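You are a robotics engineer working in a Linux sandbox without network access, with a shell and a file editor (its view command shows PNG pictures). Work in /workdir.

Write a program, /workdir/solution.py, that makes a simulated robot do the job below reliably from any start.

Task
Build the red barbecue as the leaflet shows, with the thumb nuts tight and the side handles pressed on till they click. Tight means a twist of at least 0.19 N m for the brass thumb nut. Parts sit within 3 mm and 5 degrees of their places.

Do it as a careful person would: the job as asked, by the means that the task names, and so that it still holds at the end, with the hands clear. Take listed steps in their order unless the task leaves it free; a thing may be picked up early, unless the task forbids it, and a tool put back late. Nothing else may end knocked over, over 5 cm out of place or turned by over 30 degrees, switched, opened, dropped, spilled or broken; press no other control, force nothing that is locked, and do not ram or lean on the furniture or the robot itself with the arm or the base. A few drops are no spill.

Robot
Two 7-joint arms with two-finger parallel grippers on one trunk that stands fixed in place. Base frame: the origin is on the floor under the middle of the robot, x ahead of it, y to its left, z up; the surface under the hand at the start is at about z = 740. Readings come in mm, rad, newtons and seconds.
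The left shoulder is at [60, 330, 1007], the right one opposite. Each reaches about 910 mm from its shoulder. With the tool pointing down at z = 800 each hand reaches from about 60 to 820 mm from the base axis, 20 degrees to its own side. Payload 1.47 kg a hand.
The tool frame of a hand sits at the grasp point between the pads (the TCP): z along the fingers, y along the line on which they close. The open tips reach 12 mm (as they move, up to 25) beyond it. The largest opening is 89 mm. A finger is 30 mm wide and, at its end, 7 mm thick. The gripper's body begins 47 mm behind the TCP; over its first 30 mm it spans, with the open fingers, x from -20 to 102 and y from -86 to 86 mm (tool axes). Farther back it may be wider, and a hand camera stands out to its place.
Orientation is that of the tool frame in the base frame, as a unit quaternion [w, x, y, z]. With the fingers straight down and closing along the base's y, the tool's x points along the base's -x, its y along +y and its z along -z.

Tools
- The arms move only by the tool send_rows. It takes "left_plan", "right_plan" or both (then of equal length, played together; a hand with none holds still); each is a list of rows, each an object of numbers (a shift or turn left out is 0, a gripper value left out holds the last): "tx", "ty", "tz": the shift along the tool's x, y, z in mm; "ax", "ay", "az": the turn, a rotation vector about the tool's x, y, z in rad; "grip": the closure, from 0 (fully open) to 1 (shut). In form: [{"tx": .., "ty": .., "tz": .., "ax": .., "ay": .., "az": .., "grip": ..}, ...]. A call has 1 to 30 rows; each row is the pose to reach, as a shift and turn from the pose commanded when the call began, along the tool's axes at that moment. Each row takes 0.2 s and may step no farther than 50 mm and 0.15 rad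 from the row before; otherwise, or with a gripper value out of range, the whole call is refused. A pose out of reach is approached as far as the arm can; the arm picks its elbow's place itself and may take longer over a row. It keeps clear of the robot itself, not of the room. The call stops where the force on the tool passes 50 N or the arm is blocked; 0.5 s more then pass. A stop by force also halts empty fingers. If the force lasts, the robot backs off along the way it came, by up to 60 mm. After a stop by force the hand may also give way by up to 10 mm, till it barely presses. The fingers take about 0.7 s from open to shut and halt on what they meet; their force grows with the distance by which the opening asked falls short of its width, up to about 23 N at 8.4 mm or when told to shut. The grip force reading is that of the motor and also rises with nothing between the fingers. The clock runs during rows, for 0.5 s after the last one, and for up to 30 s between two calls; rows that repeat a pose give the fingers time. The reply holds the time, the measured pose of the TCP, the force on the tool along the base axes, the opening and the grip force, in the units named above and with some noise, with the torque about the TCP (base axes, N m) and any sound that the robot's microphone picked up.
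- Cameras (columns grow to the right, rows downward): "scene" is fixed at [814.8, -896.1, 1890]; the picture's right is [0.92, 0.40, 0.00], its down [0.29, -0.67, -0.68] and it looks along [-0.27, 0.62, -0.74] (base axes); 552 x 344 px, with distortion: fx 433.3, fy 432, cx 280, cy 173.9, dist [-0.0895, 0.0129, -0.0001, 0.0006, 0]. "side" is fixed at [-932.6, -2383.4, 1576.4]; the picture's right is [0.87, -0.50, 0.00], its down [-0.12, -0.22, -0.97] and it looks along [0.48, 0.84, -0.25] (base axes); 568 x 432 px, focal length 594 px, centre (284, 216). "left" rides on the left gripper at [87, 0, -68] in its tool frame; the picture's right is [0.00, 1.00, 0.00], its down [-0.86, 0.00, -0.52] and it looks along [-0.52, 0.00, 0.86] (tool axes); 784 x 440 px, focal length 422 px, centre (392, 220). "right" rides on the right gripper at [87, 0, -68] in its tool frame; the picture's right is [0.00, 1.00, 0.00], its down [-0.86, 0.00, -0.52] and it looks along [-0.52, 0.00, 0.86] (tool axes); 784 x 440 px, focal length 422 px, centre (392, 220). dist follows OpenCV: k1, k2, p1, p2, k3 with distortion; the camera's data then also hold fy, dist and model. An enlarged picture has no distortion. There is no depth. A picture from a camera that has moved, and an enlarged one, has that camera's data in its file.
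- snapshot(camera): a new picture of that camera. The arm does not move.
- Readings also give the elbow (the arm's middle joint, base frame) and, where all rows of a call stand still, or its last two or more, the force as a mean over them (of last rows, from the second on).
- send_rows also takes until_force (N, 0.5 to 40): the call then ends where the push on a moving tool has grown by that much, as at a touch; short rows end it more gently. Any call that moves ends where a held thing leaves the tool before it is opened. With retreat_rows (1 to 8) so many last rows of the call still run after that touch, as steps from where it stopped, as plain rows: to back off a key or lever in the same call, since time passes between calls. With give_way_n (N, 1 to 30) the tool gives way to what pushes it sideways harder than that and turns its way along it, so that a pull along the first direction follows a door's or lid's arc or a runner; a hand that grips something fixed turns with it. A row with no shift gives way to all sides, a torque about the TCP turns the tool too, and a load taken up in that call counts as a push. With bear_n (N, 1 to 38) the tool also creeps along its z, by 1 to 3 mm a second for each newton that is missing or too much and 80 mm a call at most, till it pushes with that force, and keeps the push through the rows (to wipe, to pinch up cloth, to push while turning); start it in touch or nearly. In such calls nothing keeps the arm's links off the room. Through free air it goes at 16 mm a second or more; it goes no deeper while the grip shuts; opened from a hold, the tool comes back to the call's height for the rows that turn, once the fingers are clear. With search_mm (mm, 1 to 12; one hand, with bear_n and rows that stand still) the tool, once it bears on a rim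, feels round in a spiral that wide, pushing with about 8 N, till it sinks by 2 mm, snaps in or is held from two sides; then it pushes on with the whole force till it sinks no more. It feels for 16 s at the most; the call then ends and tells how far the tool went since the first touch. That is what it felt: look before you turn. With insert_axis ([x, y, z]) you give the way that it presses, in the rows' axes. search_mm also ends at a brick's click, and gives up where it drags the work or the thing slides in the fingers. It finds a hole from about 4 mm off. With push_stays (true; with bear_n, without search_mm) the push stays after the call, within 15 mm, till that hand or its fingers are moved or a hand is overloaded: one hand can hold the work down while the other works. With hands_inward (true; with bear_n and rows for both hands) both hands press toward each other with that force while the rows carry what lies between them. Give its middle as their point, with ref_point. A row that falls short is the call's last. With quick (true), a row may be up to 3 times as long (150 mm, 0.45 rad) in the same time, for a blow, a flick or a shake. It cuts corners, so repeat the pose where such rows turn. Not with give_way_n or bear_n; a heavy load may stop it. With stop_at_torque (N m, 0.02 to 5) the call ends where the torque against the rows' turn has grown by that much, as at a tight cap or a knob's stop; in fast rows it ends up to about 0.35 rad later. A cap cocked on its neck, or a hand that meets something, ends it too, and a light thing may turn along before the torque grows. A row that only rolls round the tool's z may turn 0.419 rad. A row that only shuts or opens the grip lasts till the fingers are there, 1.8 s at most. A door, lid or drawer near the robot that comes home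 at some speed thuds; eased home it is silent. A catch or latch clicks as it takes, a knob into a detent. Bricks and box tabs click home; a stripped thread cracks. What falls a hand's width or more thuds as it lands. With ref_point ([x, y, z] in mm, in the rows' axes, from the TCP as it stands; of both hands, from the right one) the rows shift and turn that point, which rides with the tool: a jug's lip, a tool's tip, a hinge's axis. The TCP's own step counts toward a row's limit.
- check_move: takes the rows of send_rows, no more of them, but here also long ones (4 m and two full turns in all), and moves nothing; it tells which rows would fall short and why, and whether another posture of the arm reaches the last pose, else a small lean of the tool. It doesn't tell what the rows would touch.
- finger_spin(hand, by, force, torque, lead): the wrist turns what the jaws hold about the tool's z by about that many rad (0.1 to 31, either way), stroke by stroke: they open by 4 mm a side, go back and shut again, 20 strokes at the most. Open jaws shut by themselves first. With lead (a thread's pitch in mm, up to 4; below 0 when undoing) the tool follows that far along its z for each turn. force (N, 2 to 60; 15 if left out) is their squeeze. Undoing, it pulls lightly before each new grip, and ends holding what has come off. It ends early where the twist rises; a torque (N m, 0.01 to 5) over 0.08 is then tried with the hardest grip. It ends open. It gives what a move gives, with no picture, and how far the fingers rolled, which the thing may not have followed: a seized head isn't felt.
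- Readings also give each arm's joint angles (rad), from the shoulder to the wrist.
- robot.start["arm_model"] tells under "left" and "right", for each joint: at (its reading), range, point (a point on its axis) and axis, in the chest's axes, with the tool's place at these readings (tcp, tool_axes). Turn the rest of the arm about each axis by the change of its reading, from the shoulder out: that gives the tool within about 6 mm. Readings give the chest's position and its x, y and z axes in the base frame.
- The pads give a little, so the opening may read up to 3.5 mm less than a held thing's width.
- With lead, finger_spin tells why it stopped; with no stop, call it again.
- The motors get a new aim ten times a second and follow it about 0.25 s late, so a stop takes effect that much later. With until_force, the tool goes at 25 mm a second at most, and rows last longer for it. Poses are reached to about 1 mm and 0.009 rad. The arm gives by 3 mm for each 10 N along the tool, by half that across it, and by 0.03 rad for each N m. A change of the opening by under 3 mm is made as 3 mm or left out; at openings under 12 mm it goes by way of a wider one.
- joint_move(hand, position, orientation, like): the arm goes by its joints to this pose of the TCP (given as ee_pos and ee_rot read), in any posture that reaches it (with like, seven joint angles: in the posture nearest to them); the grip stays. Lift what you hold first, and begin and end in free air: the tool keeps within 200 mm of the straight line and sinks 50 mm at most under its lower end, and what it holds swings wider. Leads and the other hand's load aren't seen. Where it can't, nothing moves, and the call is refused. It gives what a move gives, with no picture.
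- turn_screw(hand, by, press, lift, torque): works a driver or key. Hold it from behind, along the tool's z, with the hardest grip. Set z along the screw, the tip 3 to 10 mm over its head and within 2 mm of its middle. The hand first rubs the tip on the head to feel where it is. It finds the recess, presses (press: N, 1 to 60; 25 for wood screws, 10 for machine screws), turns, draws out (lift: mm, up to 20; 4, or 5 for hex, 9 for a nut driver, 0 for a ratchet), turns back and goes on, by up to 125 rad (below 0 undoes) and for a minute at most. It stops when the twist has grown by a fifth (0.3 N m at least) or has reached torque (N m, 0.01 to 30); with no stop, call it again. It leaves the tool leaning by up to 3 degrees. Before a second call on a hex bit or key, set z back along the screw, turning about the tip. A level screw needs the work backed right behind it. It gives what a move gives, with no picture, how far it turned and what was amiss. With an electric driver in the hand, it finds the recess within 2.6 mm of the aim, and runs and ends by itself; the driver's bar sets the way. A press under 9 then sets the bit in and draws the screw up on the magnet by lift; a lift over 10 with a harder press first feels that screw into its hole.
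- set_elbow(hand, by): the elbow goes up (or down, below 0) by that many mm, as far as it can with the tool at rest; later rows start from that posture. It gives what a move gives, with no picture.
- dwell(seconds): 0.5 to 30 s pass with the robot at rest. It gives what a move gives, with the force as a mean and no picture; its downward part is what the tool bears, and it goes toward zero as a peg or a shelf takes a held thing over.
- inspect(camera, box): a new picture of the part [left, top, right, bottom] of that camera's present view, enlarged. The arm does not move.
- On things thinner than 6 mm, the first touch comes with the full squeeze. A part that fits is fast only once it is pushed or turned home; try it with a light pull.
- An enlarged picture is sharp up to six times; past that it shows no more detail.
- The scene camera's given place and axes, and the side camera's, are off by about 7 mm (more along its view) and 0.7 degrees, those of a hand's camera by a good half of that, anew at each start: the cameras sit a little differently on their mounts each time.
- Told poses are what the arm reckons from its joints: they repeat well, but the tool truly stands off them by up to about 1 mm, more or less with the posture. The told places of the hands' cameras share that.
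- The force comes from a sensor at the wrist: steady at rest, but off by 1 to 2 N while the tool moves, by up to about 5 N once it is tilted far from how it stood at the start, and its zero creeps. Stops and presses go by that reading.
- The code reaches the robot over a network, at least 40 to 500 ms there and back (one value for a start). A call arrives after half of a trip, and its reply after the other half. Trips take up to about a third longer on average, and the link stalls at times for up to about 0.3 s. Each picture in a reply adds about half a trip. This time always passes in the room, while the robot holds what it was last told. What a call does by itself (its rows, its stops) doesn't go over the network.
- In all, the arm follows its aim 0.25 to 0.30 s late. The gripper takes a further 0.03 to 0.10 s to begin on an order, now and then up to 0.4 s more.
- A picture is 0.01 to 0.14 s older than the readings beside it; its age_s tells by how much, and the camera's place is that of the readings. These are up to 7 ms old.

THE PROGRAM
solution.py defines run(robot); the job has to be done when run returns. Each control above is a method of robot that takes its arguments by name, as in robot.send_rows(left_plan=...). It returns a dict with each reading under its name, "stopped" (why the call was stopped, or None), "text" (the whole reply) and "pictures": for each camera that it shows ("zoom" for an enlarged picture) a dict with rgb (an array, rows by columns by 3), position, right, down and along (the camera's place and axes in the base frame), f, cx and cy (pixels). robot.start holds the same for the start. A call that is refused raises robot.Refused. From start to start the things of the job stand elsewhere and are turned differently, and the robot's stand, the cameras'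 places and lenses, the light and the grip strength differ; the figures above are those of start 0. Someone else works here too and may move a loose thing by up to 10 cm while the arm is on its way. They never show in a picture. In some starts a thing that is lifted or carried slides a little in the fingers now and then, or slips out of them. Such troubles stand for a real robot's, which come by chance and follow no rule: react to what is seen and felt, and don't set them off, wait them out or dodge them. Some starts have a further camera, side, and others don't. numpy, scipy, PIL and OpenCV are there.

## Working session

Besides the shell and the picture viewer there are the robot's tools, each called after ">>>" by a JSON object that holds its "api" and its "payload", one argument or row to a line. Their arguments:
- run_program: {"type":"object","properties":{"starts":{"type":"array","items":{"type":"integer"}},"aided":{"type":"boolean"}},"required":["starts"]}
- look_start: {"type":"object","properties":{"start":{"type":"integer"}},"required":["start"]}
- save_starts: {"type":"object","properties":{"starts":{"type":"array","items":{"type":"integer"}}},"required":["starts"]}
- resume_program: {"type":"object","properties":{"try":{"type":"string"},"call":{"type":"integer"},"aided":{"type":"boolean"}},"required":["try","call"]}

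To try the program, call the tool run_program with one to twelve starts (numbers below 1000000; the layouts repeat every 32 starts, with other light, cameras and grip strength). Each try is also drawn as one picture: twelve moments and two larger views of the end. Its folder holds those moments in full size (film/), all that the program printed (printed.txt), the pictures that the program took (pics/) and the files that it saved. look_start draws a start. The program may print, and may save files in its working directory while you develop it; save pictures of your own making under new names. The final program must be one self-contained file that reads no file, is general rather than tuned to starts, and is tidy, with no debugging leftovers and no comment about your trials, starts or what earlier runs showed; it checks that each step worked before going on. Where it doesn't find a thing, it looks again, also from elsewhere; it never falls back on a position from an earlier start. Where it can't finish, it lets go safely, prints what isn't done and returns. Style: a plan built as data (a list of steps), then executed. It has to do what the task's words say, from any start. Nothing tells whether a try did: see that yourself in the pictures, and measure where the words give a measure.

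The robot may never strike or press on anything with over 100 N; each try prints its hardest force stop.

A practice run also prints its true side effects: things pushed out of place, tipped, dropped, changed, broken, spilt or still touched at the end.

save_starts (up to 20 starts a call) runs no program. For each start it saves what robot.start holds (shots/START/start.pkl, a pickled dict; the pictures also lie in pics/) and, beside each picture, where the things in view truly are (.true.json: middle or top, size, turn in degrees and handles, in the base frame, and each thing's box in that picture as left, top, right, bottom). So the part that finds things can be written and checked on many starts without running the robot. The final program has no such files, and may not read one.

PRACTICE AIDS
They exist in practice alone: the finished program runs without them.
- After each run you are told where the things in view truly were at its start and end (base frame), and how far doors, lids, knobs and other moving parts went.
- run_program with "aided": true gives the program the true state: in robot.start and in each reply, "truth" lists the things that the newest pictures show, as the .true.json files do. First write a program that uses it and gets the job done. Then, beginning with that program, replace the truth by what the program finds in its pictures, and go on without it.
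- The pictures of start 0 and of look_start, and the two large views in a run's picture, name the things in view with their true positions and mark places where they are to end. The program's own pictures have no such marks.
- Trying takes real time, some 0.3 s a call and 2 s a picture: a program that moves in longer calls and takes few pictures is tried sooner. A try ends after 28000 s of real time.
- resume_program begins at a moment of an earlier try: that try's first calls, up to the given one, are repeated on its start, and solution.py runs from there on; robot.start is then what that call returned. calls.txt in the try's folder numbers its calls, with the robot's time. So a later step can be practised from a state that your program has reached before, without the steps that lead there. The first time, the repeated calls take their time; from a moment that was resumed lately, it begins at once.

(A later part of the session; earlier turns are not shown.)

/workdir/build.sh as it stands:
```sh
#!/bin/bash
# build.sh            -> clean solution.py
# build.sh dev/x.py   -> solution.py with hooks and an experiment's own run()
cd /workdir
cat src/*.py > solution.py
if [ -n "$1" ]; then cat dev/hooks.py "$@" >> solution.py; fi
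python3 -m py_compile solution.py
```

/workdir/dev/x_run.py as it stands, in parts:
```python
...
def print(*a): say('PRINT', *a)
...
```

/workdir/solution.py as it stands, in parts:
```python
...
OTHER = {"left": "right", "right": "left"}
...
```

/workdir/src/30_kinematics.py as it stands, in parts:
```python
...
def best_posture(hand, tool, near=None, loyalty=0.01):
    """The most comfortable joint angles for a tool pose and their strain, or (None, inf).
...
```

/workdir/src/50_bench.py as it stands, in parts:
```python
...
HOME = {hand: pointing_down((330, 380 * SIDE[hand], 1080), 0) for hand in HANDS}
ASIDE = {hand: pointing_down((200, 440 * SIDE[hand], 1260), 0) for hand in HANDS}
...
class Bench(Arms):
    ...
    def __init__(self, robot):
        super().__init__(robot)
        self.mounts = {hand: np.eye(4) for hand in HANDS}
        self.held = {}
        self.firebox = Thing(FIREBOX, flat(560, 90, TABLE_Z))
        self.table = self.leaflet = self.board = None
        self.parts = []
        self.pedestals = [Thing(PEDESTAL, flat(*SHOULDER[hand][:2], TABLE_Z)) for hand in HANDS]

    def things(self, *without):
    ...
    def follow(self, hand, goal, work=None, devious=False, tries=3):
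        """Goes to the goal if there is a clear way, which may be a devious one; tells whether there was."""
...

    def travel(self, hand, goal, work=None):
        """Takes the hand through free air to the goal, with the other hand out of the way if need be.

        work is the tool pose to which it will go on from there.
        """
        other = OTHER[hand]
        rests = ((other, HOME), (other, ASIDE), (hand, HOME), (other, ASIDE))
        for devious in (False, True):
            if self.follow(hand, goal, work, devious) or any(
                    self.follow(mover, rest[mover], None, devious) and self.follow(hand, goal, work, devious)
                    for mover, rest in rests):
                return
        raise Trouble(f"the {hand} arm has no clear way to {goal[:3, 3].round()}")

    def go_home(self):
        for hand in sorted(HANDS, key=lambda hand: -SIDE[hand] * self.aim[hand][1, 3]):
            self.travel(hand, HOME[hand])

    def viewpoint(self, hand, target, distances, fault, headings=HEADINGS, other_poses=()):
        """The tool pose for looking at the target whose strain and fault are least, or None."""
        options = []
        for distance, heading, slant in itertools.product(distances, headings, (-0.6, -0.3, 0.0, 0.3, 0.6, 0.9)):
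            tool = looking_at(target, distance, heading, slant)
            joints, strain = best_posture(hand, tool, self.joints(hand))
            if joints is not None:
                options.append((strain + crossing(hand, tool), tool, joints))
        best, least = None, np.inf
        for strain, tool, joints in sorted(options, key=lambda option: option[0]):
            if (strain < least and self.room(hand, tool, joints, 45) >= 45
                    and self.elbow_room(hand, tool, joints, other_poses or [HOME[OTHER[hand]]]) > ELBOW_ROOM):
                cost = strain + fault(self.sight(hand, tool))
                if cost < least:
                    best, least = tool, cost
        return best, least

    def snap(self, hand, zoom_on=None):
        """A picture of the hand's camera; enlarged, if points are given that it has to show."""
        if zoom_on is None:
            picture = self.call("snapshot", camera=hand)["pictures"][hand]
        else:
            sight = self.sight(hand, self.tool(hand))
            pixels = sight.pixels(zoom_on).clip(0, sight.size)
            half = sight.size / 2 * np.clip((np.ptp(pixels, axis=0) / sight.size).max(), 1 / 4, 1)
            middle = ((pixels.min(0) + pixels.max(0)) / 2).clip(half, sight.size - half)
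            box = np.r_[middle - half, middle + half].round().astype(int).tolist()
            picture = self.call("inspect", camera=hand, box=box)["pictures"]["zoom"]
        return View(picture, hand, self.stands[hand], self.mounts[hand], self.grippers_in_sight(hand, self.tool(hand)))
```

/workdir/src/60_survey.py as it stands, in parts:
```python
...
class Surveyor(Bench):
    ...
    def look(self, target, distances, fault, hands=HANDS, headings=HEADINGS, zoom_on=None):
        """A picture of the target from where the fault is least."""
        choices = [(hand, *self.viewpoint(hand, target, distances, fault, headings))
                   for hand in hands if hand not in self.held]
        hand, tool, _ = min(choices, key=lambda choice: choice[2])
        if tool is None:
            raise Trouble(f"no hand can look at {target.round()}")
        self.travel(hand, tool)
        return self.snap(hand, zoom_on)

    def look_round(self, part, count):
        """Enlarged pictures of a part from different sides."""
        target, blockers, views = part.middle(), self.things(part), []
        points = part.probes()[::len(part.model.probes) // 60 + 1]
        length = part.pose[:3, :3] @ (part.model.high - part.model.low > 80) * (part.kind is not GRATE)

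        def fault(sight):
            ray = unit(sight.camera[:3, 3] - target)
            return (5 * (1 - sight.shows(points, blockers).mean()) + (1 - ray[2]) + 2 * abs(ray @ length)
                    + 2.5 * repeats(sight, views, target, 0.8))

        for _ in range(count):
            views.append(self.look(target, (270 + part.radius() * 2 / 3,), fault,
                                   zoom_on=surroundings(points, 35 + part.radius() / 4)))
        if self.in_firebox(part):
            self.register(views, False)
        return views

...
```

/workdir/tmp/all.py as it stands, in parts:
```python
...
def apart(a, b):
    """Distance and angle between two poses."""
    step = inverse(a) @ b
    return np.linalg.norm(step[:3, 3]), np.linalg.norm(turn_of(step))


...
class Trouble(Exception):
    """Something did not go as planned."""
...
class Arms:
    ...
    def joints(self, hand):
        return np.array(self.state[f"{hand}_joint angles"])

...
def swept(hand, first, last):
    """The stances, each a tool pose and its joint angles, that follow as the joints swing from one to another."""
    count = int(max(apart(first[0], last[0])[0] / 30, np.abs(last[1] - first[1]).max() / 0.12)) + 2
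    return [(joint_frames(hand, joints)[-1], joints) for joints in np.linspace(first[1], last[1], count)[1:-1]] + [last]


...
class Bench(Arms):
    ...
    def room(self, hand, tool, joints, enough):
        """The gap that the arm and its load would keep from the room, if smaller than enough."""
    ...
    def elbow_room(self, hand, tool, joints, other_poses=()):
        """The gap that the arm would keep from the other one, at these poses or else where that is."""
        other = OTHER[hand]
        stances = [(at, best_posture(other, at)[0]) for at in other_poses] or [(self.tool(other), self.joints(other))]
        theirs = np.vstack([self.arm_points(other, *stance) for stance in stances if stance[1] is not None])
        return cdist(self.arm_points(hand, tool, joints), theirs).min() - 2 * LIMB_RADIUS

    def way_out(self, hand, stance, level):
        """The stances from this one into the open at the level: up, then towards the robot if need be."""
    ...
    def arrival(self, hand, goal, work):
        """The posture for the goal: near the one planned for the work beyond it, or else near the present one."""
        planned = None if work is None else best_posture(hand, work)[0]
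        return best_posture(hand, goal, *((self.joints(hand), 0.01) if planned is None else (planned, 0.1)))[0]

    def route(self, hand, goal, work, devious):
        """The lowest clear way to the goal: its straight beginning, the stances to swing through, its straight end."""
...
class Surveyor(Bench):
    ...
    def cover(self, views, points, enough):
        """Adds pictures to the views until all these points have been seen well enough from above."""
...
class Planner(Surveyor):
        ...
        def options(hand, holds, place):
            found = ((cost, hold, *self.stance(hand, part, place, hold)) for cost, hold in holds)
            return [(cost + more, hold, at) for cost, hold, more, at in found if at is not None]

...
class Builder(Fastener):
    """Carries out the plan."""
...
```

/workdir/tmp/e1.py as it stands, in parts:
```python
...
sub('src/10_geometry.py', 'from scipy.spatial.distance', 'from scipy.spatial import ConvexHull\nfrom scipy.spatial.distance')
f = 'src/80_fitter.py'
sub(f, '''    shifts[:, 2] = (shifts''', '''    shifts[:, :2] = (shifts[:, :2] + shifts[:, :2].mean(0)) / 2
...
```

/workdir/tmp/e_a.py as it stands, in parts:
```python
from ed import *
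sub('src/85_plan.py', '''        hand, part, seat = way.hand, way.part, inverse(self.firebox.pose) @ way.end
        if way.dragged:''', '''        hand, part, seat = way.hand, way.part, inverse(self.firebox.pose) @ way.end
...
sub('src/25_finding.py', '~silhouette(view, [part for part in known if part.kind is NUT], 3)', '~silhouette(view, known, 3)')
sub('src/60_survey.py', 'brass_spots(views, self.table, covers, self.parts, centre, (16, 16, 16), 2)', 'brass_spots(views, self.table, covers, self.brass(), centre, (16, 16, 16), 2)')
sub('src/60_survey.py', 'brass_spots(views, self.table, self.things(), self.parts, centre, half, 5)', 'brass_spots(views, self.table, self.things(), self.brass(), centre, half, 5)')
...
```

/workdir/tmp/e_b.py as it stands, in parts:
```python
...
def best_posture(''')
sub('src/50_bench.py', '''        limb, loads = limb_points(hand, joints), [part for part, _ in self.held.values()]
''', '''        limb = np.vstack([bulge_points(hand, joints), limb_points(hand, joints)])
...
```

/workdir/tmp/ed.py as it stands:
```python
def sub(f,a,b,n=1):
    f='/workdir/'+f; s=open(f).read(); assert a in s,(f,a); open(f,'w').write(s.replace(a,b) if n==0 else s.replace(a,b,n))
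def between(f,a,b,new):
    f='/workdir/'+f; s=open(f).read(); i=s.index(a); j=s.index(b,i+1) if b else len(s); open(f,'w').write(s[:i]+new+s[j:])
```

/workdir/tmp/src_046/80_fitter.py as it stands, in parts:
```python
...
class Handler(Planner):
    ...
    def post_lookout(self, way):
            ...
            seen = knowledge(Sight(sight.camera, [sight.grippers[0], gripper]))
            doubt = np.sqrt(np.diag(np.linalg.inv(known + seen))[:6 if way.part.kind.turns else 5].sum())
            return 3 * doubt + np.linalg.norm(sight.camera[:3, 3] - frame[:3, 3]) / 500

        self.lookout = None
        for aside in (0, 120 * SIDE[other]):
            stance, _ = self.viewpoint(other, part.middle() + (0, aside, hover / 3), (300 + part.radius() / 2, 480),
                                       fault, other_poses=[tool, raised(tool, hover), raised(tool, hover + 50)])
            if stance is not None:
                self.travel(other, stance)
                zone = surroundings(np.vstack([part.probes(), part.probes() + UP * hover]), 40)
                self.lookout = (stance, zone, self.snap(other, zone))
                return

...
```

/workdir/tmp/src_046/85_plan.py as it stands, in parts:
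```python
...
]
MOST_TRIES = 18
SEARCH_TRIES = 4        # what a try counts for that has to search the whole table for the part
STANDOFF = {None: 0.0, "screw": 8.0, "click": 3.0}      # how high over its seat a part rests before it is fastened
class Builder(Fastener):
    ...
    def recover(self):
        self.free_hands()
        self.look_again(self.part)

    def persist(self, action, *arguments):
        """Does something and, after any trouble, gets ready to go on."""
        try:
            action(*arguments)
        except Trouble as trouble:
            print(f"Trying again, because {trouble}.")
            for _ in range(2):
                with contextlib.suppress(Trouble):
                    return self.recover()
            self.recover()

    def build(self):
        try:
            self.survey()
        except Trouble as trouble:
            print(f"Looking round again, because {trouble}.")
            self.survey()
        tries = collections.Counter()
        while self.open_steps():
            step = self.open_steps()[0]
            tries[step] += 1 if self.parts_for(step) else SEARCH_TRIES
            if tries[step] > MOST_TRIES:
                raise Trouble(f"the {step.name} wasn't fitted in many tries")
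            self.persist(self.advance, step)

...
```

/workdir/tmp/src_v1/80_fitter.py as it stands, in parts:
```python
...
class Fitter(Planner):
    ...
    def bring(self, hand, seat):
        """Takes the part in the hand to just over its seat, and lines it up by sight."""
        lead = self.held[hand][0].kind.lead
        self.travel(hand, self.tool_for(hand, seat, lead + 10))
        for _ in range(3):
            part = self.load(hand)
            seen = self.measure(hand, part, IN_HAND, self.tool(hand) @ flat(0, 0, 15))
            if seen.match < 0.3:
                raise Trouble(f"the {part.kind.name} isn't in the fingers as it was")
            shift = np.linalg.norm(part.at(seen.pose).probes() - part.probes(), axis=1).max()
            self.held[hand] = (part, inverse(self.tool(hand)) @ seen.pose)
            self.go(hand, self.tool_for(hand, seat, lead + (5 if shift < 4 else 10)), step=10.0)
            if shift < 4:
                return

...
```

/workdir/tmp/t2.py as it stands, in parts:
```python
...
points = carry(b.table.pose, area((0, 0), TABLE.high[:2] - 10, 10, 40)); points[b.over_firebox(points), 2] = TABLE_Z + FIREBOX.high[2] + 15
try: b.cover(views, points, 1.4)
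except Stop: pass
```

```bash
cd /workdir/tmp && cat ed.py && cat > e48.py <<'EOF'
from ed import *
sub('50_bench.py', '''        self.parts = []
''', '''        self.parts = []
        self.unreached = []     # the viewpoints to which a hand didn't get
''')
sub('50_bench.py', '''            if joints is not None:
                options.append((strain''', '''            if joints is not None and all(apart(tool, other)[0] > 50 for other in self.unreached):
                options.append((strain''')
sub('50_bench.py', '''    def snap(self, hand, zoom_on=None):
''', '''    def go_to_viewpoint(self, hand, tool):
        """Travels there; if the hand doesn't arrive, the viewpoint isn't chosen again."""
        self.unreached.append(tool)
        self.travel(hand, tool)
        self.unreached.pop()

    def snap(self, hand, zoom_on=None):
''')
sub('60_survey.py', '''        self.travel(hand, tool)
        return self.snap(hand, zoom_on)''', '''        self.go_to_viewpoint(hand, tool)
        return self.snap(hand, zoom_on)''')
sub('80_fitter.py', '''                self.travel(other, stance)
''', '''                self.go_to_viewpoint(other, stance)
''')
sub('85_plan.py', '''    def persist(self, action, *arguments):
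        """Does something and, after any trouble, gets ready to go on."""
        try:
            action(*arguments)
        except Trouble as trouble:
            print(f"Trying again, because {trouble}.")
            for _ in range(2):
                with contextlib.suppress(Trouble):
                    return self.recover()
            self.recover()
''', '''    def persist(self, step):
        """Works on the step and, after any trouble, gets ready to go on."""
        for action in [functools.partial(self.advance, step)] + [self.recover] * MOST_RECOVERIES:
            try:
                return action()
            except Trouble as trouble:
                print(f"Trouble with the {step.name}: {trouble}.")
        raise Trouble(f"the work on the {step.name} can't be taken up again")
''')
sub('85_plan.py', '''            self.persist(self.advance, step)''', '''            self.persist(step)''')
sub('85_plan.py', '''MOST_TRIES = 18
''', '''MOST_TRIES, MOST_RECOVERIES = 18, 3
''')
EOF
python3 e48.py && cd .. && grep -n "persist" src/* dev/*.py | head; cat tmp/t4.py
```

```text
def sub(f,a,b,n=1):
    f='/workdir/'+f; s=open(f).read(); assert a in s,(f,a); open(f,'w').write(s.replace(a,b) if n==0 else s.replace(a,b,n))
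def between(f,a,b,new):
    f='/workdir/'+f; s=open(f).read(); i=s.index(a); j=s.index(b,i+1) if b else len(s); open(f,'w').write(s[:i]+new+s[j:])Traceback (most recent call last):
  File "/workdir/tmp/e48.py", line 2, in <module>
    sub('50_bench.py', '''        self.parts = []
    ~~~^^^^^^^^^^^^^^^^^^^^^^^^^^^^^^^^^^^^^^^^^^
    ''', '''        self.parts = []
    ^^^^^^^^^^^^^^^^^^^^^^^^^^^^^^^
            self.unreached = []     # the viewpoints to which a hand didn't get
            ^^^^^^^^^^^^^^^^^^^^^^^^^^^^^^^^^^^^^^^^^^^^^^^^^^^^^^^^^^^^^^^^^^^
    ''')
    ^^^^
  File "/workdir/tmp/ed.py", line 2, in sub
    f='/workdir/'+f; s=open(f).read(); assert a in s,(f,a); open(f,'w').write(s.replace(a,b) if n==0 else s.replace(a,b,n))
                       ~~~~^^^
FileNotFoundError: [Errno 2] No such file or directory: '/workdir/50_bench.py'
cat: tmp/t4.py: No such file or directory
```

```bash
cd /workdir/tmp && sed -i -E "s/^sub\('([0-9]+_)/sub('src\/\1/" e48.py && ls ../src && python3 e48.py; cd /workdir; diff -r src tmp/src_046; grep -n "persist" src/* dev/*.py | head; cat tmp/t4.py
```

```text
10_geometry.py
15_models.py
20_vision.py
25_finding.py
27_search.py
30_kinematics.py
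40_arms.py
50_bench.py
60_survey.py
70_planner.py
80_fitter.py
85_plan.py
diff -r src/15_models.py tmp/src_046/15_models.py
61,62c61
< WALL_AND_SHELF = Model([block(378, 480, -700, 700, 0, 900), block(-800, 380, 620, 700, 0, 900),
<                         block(-700, -550, 595, 620, 0, 900)], spacing=40.0)
---
> WALL_AND_SHELF = Model([block(378, 480, -700, 700, 0, 900), block(-800, 380, 620, 700, 0, 900)], spacing=40.0)
diff -r src/30_kinematics.py tmp/src_046/30_kinematics.py
47,52d46
< def bulge_points(hand, joints):
<     """Points in the elbow's housings and in the forearm's crook, which stand out from the middle of the arm."""
<     elbow, forearm = joint_frames(hand, joints)[2:4]
<     return np.vstack([carry(elbow, [(0, 70, 0), (0, -70, 0)]), carry(forearm, [(0, 0, -230), (0, 0, -150)])])
< 
< 
diff -r src/50_bench.py tmp/src_046/50_bench.py
43d42
<         self.unreached = []     # the viewpoints to which a hand didn't get
77,78c76
<         limb = np.vstack([bulge_points(hand, joints), limb_points(hand, joints)])
<         loads = [part for part, _ in self.held.values()]
---
>         limb, loads = limb_points(hand, joints), [part for part, _ in self.held.values()]
221c219
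<             if joints is not None and all(apart(tool, other)[0] > 50 for other in self.unreached):
---
>             if joints is not None:
231,236d228
< 
<     def go_to_viewpoint(self, hand, tool):
<         """Travels there; if the hand doesn't arrive, the viewpoint isn't chosen again."""
<         self.unreached.append(tool)
<         self.travel(hand, tool)
<         self.unreached.pop()
diff -r src/60_survey.py tmp/src_046/60_survey.py
23c23
<         self.go_to_viewpoint(hand, tool)
---
>         self.travel(hand, tool)
diff -r src/80_fitter.py tmp/src_046/80_fitter.py
195c195
<                 self.go_to_viewpoint(other, stance)
---
>                 self.travel(other, stance)
diff -r src/85_plan.py tmp/src_046/85_plan.py
32c32
< MOST_TRIES, MOST_RECOVERIES = 18, 3
---
> MOST_TRIES = 18
153,160c153,162
<     def persist(self, step):
<         """Works on the step and, after any trouble, gets ready to go on."""
<         for action in [functools.partial(self.advance, step)] + [self.recover] * MOST_RECOVERIES:
<             try:
<                 return action()
<             except Trouble as trouble:
<                 print(f"Trouble with the {step.name}: {trouble}.")
<         raise Trouble(f"the work on the {step.name} can't be taken up again")
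---
>     def persist(self, action, *arguments):
>         """Does something and, after any trouble, gets ready to go on."""
>         try:
>             action(*arguments)
>         except Trouble as trouble:
>             print(f"Trying again, because {trouble}.")
>             for _ in range(2):
>                 with contextlib.suppress(Trouble):
>                     return self.recover()
>             self.recover()
174c176
<             self.persist(step)
---
>             self.persist(self.advance, step)
src/85_plan.py:153:    def persist(self, step):
src/85_plan.py:174:            self.persist(step)
exec(open('/workdir/dev/rebuild.py').read())
c = Clean('046_start315')
for seed in range(8):
    rng = np.random.default_rng(seed)
    b = c.builder(509, 18, -87); do_steps(b, 18)
    b.parts = [p for p in b.parts if p.step or p.kind is RACK]
    print('leaflet', tw(b.leaflet.pose)) if not seed else None
    if seed: b.leaflet.pose = b.leaflet.pose @ flat(*rng.normal(0, 2, 2), 0, rng.normal(0, 0.005)); b.table.pose = b.table.pose @ flat(*rng.normal(0, 0.5, 2))
    def put(hand, tool, joints):
        x, y, z, w = Rotation.from_matrix(tool[:3, :3]).as_quat(); b.aim[hand] = tool
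        b.state.update({f'{hand}_ee_pos': (tool - b.stands[hand])[:3, 3], f'{hand}_ee_rot': [w, x, y, z], f'{hand}_joint angles': joints})
    views = []
    for n in (1168, 1171, 1173, 1176, 1178, 1180):
        hand = c.file[n].split('_')[-1][:-4]; v = c.view(n); T = b.stands[hand] @ v.told @ inverse(CAMERA_IN_TOOL)
        put(hand, T, best_posture(hand, T, b.joints(hand))[0]); views.append(b.sight(hand, T))
    log = []
    def swing(hand, tool, joints):
        rooms = [b.limb_room(hand, j, 300) for j in np.linspace(b.joints(hand), joints, 12)]
        log.append(f'{hand[0]}{tool[:3, 3].round()}' + (f'{joints.round(1)}{min(rooms):.0f}' if hand == 'left' and min(rooms) < 90 else '')); put(hand, tool, joints)
    def send(hand, poses, *a, **k):
        log.append('send'); put(hand, poses[-1], best_posture(hand, poses[-1], b.joints(hand), 1.0)[0])
    b.swing, b.send = swing, send
    b.snap = lambda hand, z=None: (log.append('|'), b.sight(hand, b.tool(hand)))[1]
    points = carry(b.table.pose, area((0, 0), TABLE.high[:2] - 10, 10, 40)); points[b.over_firebox(points), 2] = TABLE_Z + FIREBOX.high[2] + 15
    b.cover(views, points, 1.4)
    print(seed, ' '.join(' '.join(log).split()).replace('.', '.').replace('[ ', '['), flush=True)
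```

```bash
cd /workdir && sed -i 's/for seed in range(8)/for seed in range(3)/' tmp/t4.py && (timeout 400 python3 tmp/t4.py > tmp/t4.txt 2>&1 &) ; timeout 400 python3 dev/sim.py 036_start225 2>&1 | tail; sleep 20; cat tmp/t4.txt | cut -c1-900; ./build.sh; awk 'length>120' solution.py; cat tmp/cfg.py; cat tmp/resume.txt; python3 -m pyflakes solution.py 2>&1 | head
```

```text
036_start225 52s clock 910 
    3: *r1.6/0.0 via [366.  -3. 740.] l0.3/-0.0
    15: *l1.1/0.5 drag [-120.   -0.] *l2.3/0.0 via [366. -76. 740.] r0.9/0.0
leaflet [705.86 -17.91 740.     0.    -0.   -88.13]
0 r[762. -377. 1024.] | l[270. 440. 1054.] | l[762. 464. 1024.] | l[781. 24. 1024.] | r[280. -500. 1054.] | r[762. -519. 1024.] | r[241. -201. 1054.] | l[279. 389. 1054.] | r[707. -134. 970.] | l[814. 490. 1024.] |
Traceback (most recent call last):
  File "/workdir/tmp/t4.py", line 25, in <module>
    b.cover(views, points, 1.4)
    ~~~~~~~^^^^^^^^^^^^^^^^^^^^
  File "/workdir/tmp/all.py", line 1551, in cover
    views.append(self.look(target, (400,), fault, ["left" if target[1] > 0 else "right"]))
                 ~~~~~~~~~^^^^^^^^^^^^^^^^^^^^^^^^^^^^^^^^^^^^^^^^^^^^^^^^^^^^^^^^^^^^^^^
  File "/workdir/tmp/all.py", line 1513, in look
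    self.go_to_viewpoint(hand, tool)
    ~~~~~~~~~~~~~~~~~~~~^^^^^^^^^^^^
  File "/workdir/tmp/all.py", line 1476, in go_to_viewpoint
    self.travel(hand, tool)
    ~~~~~~~~~~~^^^^^^^^^^^^
  File "/workdir/tmp/all.py", line 1450, in travel
    raise Trouble(f"the {hand} arm has no clear way to {goal[:3, 3].round()}")
Trouble: the left arm has no clear way to [ 199.  398. 1057.]
skip = lambda s: []
python3.13: No module named pyflakes
```

```bash
cd /workdir && cat src/30_kinematics.py; cat > tmp/t8.py <<'EOF'
s = open('/workdir/tmp/t4.py').read().replace('for seed in range(3)', 'for seed in (1,)').replace('    b.cover(views, points, 1.4)\n', '''    try: b.cover(views, points, 1.4)
    except Trouble as e: print(e)
''')
exec(s)
goal = b.unreached[-1]
for j in (best_posture('left', goal, b.joints('left'))[0], b.arrival('left', goal, None)):
    print(j.round(2), b.room('left', goal, j, 100), b.elbow_room('left', goal, j))
    for level in (1057, 1087, 1117, 1147, 1177):
        print(level, b.way_out('left', (goal, j), level) is not None)
print(b.joints('left').round(2), b.aim['left'][:3, 3], b.aim['right'][:3, 3])
print([round(b.room('left', *st, 100)) for st in swept('left', (b.aim['left'], b.joints('left')), (goal, j))])
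EOF
timeout 400 python3 tmp/t8.py
```

```text
# ---------------------------------------------------------------------------------------------
# Arm kinematics
# ---------------------------------------------------------------------------------------------

SHOULDER = {hand: np.array([60.0, 330.0 * SIDE[hand], 1007.0]) for hand in HANDS}
UPPER_ARM = np.array([52.5, 0.0, 293.0])
FOREARM = np.array([-77.5, 0.0, 342.5])
WRIST_TO_TCP = np.array([-76.0, 0.0, 246.8])
JOINT_LOW = np.array([-3.054, -2.024, -3.054, -0.052, -3.054, -1.658, -3.054])
JOINT_HIGH = np.array([3.054, 2.059, 3.054, 3.159, 3.054, 3.106, 3.054])
HALF_TURN = pose(turn=(0, 0, np.pi))
CAMERA_TILT = 0.5441
CAMERA_IN_TOOL = pose((86.8, 0, -68.4), (0, -CAMERA_TILT, 0)) @ pose(turn=(0, 0, np.pi / 2))


def pointing_down(position, heading, lean=0.0, roll=0.0):
    """A tool pose with the camera towards the heading; leaning lifts the camera."""
    return flat(*position, heading) @ pose(turn=(np.pi + roll, 0, 0)) @ pose(turn=(0, lean, 0))


def looking_at(target, distance, heading, slant=0.0):
    """A tool pose whose camera sees the target clear of the fingers, from the side of the heading."""
    tool = pointing_down((0, 0, 0), heading, CAMERA_TILT - 0.16 - slant)
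    eye = np.array([np.sin(slant) * np.cos(heading), np.sin(slant) * np.sin(heading), np.cos(slant)]) * distance
    return pose(target + eye - (tool @ CAMERA_IN_TOOL)[:3, 3]) @ tool


def joint_frames(hand, joints):
    """The frames behind the seven joints; the last one is the tool's."""
    frames, frame = [], pose(SHOULDER[hand])
    links = ((0, 0, 0), (0, 0, 0), UPPER_ARM, FOREARM, (0, 0, 0), WRIST_TO_TCP * (1, 0, 0), WRIST_TO_TCP * (0, 0, 1))
    for index, (angle, link) in enumerate(zip(joints, links)):
        frame = frame @ pose(turn=(0, angle, 0) if index % 2 else (0, 0, -SIDE[hand] * angle)) @ pose(link)
        frames.append(frame)
    return frames[:-1] + [frame @ HALF_TURN]


def limb_points(hand, joints):
    """Points along the middle of the arm, from the elbow to the flange."""
    frames = joint_frames(hand, joints)
    return np.vstack([np.linspace(frames[2][:3, 3], frames[3][:3, 3], 7), frames[5][:3, 3],
                      carry(frames[6], (0, 0, -160))])


def bulge_points(hand, joints):
    """Points in the elbow's housings and in the forearm's crook, which stand out from the middle of the arm."""
    elbow, forearm = joint_frames(hand, joints)[2:4]
    return np.vstack([carry(elbow, [(0, 70, 0), (0, -70, 0)]), carry(forearm, [(0, 0, -230), (0, 0, -150)])])


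def best_posture(hand, tool, near=None, loyalty=0.01):
    """The most comfortable joint angles for a tool pose and their strain, or (None, inf).

    The wrist roll is swept over its range; the other joints follow from it in closed form.
    """
    roll = np.tile(np.linspace(-2.85, 2.85, 96), 2)
    branch = np.repeat([1.0, -1.0], 96)
    flange = (tool @ HALF_TURN)[:3, :3] @ Rotation.from_euler("z", -roll).as_matrix()
    wrist = tool[:3, 3] - flange @ WRIST_TO_TCP - SHOULDER[hand]
    upper, fore, span = np.linalg.norm(UPPER_ARM), np.linalg.norm(FOREARM), np.linalg.norm(wrist, axis=1)
    bend = np.arccos(np.clip((span ** 2 - upper ** 2 - fore ** 2) / (2 * upper * fore), -1, 1))
    elbow = bend + np.arctan2(UPPER_ARM[0], UPPER_ARM[2]) - np.arctan2(FOREARM[0], FOREARM[2])
    unbend = Rotation.from_euler("y", -elbow).as_matrix()
    local = unbend @ UPPER_ARM + FOREARM
    hinge = flange[:, :, 1]
    towards = wrist - hinge * (wrist * hinge).sum(1, keepdims=True)
    share = local[:, 2] / np.maximum(np.linalg.norm(towards, axis=1), 1e-6)
    z = unit(towards) * share[:, None]
    z += np.cross(hinge, unit(towards)) * (branch * np.sqrt(np.clip(1 - share ** 2, 0, 1)))[:, None]
    x = unit((wrist - local[:, 2:] * z) / local[:, :1])
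    forearm = np.stack([x, np.cross(z, x), z], axis=2)
    arm = forearm @ unbend
    hand_turn = forearm.transpose(0, 2, 1) @ flange
    first = np.arctan2(arm[:, 1, 2], arm[:, 0, 2])
    second = np.arccos(np.clip(arm[:, 2, 2], -1, 1))
    third = np.arctan2(arm[:, 2, 1], -arm[:, 2, 0])
    flip = np.abs(third) > np.pi / 2
    joints = np.c_[wrap(first + np.pi * flip), np.where(flip, -second, second), wrap(third + np.pi * flip), elbow,
                   np.arctan2(-hand_turn[:, 0, 1], hand_turn[:, 1, 1]),
                   np.arctan2(-hand_turn[:, 2, 0], hand_turn[:, 2, 2]), roll]
    joints[:, ::2] *= -SIDE[hand]
    slack = np.minimum(joints - JOINT_LOW, JOINT_HIGH - joints).min(1)
    elbow_height = (arm @ UPPER_ARM)[:, 2]
    strain = (0.15 * joints[:, 4] ** 2 + 0.03 * joints[:, 2] ** 2 + 0.01 * roll ** 2
              + 2 * np.clip(0.6 - slack, 0, None) ** 2 + 3 * np.clip(0.6 - bend, 0, None) ** 2
              + np.clip(60 - elbow_height, 0, None) / 300 + np.clip(200 - span, 0, None) / 200)
    if near is not None:
        strain += loyalty * ((joints - near) ** 2).sum(1)
    strain[(np.abs(share) > 1) | (bend < 0.2) | (slack < 0.12) | (elbow_height < -90)
           | (np.abs(joints[:, 4]) > 2.0)] = np.inf
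    best = np.argmin(strain)
    return (joints[best], strain[best]) if np.isfinite(strain[best]) else (None, np.inf)
the left arm has no clear way to [ 199.  398. 1057.]
1 r[762. -377. 1024.] | l[269. 441. 1054.] | l[761. 464. 1024.] | r[279. -500. 1054.] | r[746. -117. 982.] | send r[762. -519. 1072.] send | r[241. -200. 1054.] | r[330. -380. 1080.] r[200. -440. 1260.] l[330. 380. 1080.] r[330. -380. 1080.] r[200. -440. 1260.]
[ 0.83 -1.41 -0.47  2.47 -0.43  2.05 -2.07] -43.00345955663545 411.01074599909316
1057 False
1087 False
1117 False
1147 True
1177 True
[ 0.83 -1.41 -0.47  2.47 -0.43  2.05 -2.07] -43.00345955663545 411.01074599909316
1057 False
1087 False
1117 False
1147 True
1177 True
[-0.   -0.7  -0.12  2.31 -0.08  1.53 -0.09] [ 330.  380. 1080.] [ 200. -440. 1260.]
[100, 97, 88, 72, 68, 69, 71, 61, 48, 35, 23, 10, -2, -13, -24, -34, -43]
```

```bash
cd /workdir && cat > tmp/t8.py <<'EOF'
s = open('/workdir/tmp/t4.py').read().replace('for seed in range(3)', 'for seed in (1,)').replace('    b.cover(views, points, 1.4)\n', '''    def gv(hand, goal):
        j = best_posture(hand, goal, b.joints(hand))[0]
        print(hand, goal[:3, 3].round(), b.joints(hand).round(2), j.round(2), b.room(hand, goal, j, 100), b.elbow_room(hand, goal, j), b.route(hand, goal, None, False) is not None)
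        if goal[0, 3] < 200:
            print([round(b.room(hand, *st, 100)) for st in swept(hand, (b.aim[hand], b.joints(hand)), (goal, j))])
            for level in (1057, 1087, 1117, 1147, 1177):
                w = b.way_out(hand, (goal, j), level); print(level, w and w[1][1].round(2))
        Builder.go_to_viewpoint(b, hand, goal)
    b.go_to_viewpoint = gv
    try: b.cover(views, points, 1.4)
    except Trouble as e: print(e)
''')
exec(s)
EOF
timeout 400 python3 tmp/t8.py
```

```text
right [ 762. -377. 1024.] [ 0.02  0.08  0.41  1.49 -0.19  1.23  0.45] [ 0.44  0.44 -0.54  1.63 -0.21  0.54  0.69] 80.69285121961784 411.01074599909316 True
left [ 269.  441. 1054.] [ 0.4  -0.6  -0.26  2.34  0.14  0.75 -0.45] [-0.74 -1.08  0.38  2.6  -0.    1.39  1.05] 83.75459198461166 357.31343048907786 True
left [ 761.  464. 1024.] [-0.74 -1.08  0.38  2.6  -0.    1.39  1.05] [ 0.11  0.43 -0.31  1.61 -0.25  0.49  0.57] 100.0 411.01074599909316 True
right [ 279. -500. 1054.] [ 0.44  0.44 -0.54  1.63 -0.21  0.54  0.69] [-0.69 -0.54  0.23  2.29 -0.21  1.59  2.13] 100.0 411.01074599909316 True
right [ 746. -117.  982.] [-0.69 -0.54  0.23  2.29 -0.21  1.59  2.13] [ 0.65  0.57 -0.5   1.46  0.59  0.72  2.55] 47.20095002116253 411.01074599909316 True
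right [ 762. -519. 1024.] [ 0.65  0.57 -0.5   1.46  0.59  0.72  2.55] [-0.83  0.67  0.66  1.3   0.17  0.84 -0.99] 100.0 411.01074599909316 True
right [ 241. -200. 1054.] [-0.83  0.67  0.66  1.3   0.17  0.84 -0.99] [ 0.66 -0.73 -0.25  2.4   0.16  1.67 -2.13] 81.67404564327086 366.1003665089773 True
left [ 199.  398. 1057.] [ 0.11  0.43 -0.31  1.61 -0.25  0.49  0.57] [-1.48 -1.28  0.42  2.49  0.36  1.94  2.43] 47.70031345398087 166.049526224975 False
[68, 29, 0, -20, -29, -31, -38, -38, -32, -19, 0, 23, 51, 81, 83, 72, 70, 61, 48]
1057 [-1.48 -1.28  0.42  2.49  0.36  1.94  2.43]
1087 [-1.49 -1.23  0.39  2.39  0.33  1.99  2.43]
1117 [-1.51 -1.17  0.37  2.28  0.31  2.04  2.43]
1147 [-1.53 -1.11  0.35  2.17  0.29  2.09  2.43]
1177 [-1.55 -1.05  0.34  2.05  0.28  2.15  2.43]
the left arm has no clear way to [ 199.  398. 1057.]
1 r[762. -377. 1024.] | l[269. 441. 1054.] | l[761. 464. 1024.] | r[279. -500. 1054.] | r[746. -117. 982.] | send r[762. -519. 1072.] send | r[241. -200. 1054.] | r[330. -380. 1080.] r[200. -440. 1260.] l[330. 380. 1080.] r[330. -380. 1080.] r[200. -440. 1260.]
```

```bash
cd /workdir/tmp && cat > e49.py <<'EOF'
from ed import *
between('src/50_bench.py', '    def travel(self, hand, goal, work=None):', '    def go_home(self):', '''    def gets_to(self, hand, goal, work=None):
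        """Takes the hand through free air to the goal, with the other one out of the way; tells whether it could.

        work is the tool pose to which it will go on from there.
        """
        other = OTHER[hand]
        rests = ((other, HOME), (other, ASIDE), (hand, HOME), (other, ASIDE))
        for devious in (False, True):
            if self.follow(hand, goal, work, devious) or any(
                    self.follow(mover, rest[mover], None, devious) and self.follow(hand, goal, work, devious)
                    for mover, rest in rests):
                return True
        return False

    def travel(self, hand, goal, work=None):
        if not self.gets_to(hand, goal, work):
            raise Trouble(f"the {hand} arm has no clear way to {goal[:3, 3].round()}")

''')
between('src/50_bench.py', '    def go_to_viewpoint(self, hand, tool):', '    def snap(self', '''    def gets_to_viewpoint(self, hand, tool):
        """Goes there and tells whether the hand arrived; if it didn't, the viewpoint isn't chosen again."""
        self.unreached.append(tool)
        arrived = self.gets_to(hand, tool)
        if arrived:
            self.unreached.pop()
        return arrived

''')
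between('src/60_survey.py', '        choices = [(hand, *self.viewpoint(', '    def look_round(', '''        for _ in range(3):
            choices = [(hand, *self.viewpoint(hand, target, distances, fault, headings))
                       for hand in hands if hand not in self.held]
            hand, tool, _ = min(choices, key=lambda choice: choice[2])
            if tool is not None and self.gets_to_viewpoint(hand, tool):
                return self.snap(hand, zoom_on)
        raise Trouble(f"no hand can look at {target.round()}")

''')
sub('src/80_fitter.py', '''            if stance is not None:
                self.go_to_viewpoint(other, stance)
''', '''            if stance is not None and self.gets_to_viewpoint(other, stance):
''')
EOF
python3 e49.py; cd /workdir; grep -n "go_to_viewpoint" src/*; sed -i 's/for seed in range(3)/for seed in range(6)/' tmp/t4.py; (timeout 500 python3 tmp/t4.py > tmp/t4.txt 2>&1 &) ; timeout 400 python3 dev/sim.py 036_start225 044_start307 2>&1 | tail; sleep 5; cat tmp/t4.txt | cut -c1-700; ./build.sh; awk 'length>120' solution.py
```

```text
036_start225 48s clock 910 
    3: *r1.6/0.0 via [366.  -3. 740.] l0.3/-0.0
    15: *l1.1/0.5 drag [-120.   -0.] *l2.3/0.0 via [366. -76. 740.] r0.9/0.0
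044_start307 59s clock 927 
    3: *r2.4/-0.1 via [ 441. -198.  740.] (20s) l0.8/0.0
    10: *r1.4/0.7 drag [-135.    0.] r0.1/0.0
    15: *l1.4/0.8 drag [-130.   35.] *l2.7/0.0 via [417. 243. 740.] r1.4/0.0
leaflet [705.86 -17.91 740.     0.    -0.   -88.13]
0 r[762. -377. 1024.] | l[270. 440. 1054.] | l[762. 464. 1024.] | l[781. 24. 1024.] | r[280. -500. 1054.] | r[762. -519. 1024.] | r[241. -201. 1054.] | l[279. 389. 1054.] | r[707. -134. 970.] | l[814. 490. 1024.] |
1 r[762. -377. 1024.] | l[269. 441. 1054.] | l[761. 464. 1024.] | r[279. -500. 1054.] | r[746. -117. 982.] | send r[762. -519. 1072.] send | r[241. -200. 1054.] | r[330. -380. 1080.] r[200. -440. 1260.] l[330. 380. 1080.] r[330. -380. 1080.] r[200. -440. 1260.] l[279. 390. 1054.] | send l[712. 427. 1204.] send | r[706. -133. 970.] |
2 r[761. -376. 1024.] | l[269. 441. 1054.] | l[760. 465. 1024.] | r[279. -499. 1054.] | r[780. -15. 1024.] | send r[761. -519. 1144.] send | r[240. -200. 1054.] | l[278. 390. 1054.] | send l[787. 475. 1084.] send | r[706. -133. 970.] |
3 r[762. -377. 1024.] | l[270. 440. 1054.] | l[761. 464. 1024.] | r[280. -500. 1054.] | r[747. -157. 982.] | send r[762. -559. 1042.] send | r[241. -201. 1054.] | l[279. 389. 1054.] | send l[788. 474. 1084.] send | r[815. -361. 1000.] send |
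4 r[744. -410. 1024.] | l[270. 440. 1054.] | l[762. 463. 1024.] | r[280. -501. 1054.] | l[707. 23. 970.][1.3 0.7 -1. 1.9 0. -0. 0.8]59 | r[763. -339. 1024.] | r[242. -202. 1054.] | send l[280. 388. 1090.] send | l[814. 490. 1024.] |
5 r[763. -377. 1024.] | l[270. 441. 1054.] | l[762. 464. 1024.] | l[782. 24. 1024.] | r[280. -499. 1054.] | r[763. -519. 1024.] | r[241. -200. 1054.] | l[279. 390. 1054.] | r[707. -133. 970.] | l[814. 491. 1024.] |
```

```bash
cd /workdir/tmp && python3 - <<'EOF'
from ed import *
sub('src/60_survey.py', '''            if tool is not None and self.gets_to_viewpoint(hand, tool):
''', '''            if tool is None:
                break
            if self.gets_to_viewpoint(hand, tool):
''')
EOF
cd /workdir; ./build.sh; awk 'length>120' solution.py; grep -n "open(\|pickle\|truth\|tmp/" solution.py; sed -n 1,30p solution.py; cp solution.py tmp/final_048.py; rm -rf tmp/src_048; cp -r src tmp/src_048; timeout 300 python3 dev/sim.py 037_start250
```

```text
"""Builds the red table barbecue in the order of its leaflet.

Units are mm, rad and N.  A pose is a 4 x 4 matrix.  The hand cameras are calibrated on the
firebox, parts are found by fitting solid models to the edges in the pictures, and each part is
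measured in the hand over its place, set down by feel and measured again.
"""
import collections
import contextlib
import functools
import itertools
from dataclasses import dataclass, field

import cv2
import numpy as np
from numpy.linalg import inv as inverse
from scipy import ndimage
from scipy.optimize import least_squares
from scipy.spatial import ConvexHull
from scipy.spatial.distance import cdist
from scipy.spatial.transform import Rotation

TABLE_Z = 740.0
HANDS = ("left", "right")
OTHER = {"left": "right", "right": "left"}
SIDE = {"left": 1.0, "right": -1.0}
UP = np.array([0.0, 0.0, 1.0])


# ---------------------------------------------------------------------------------------------
# Poses
037_start250 24s clock 824 
```

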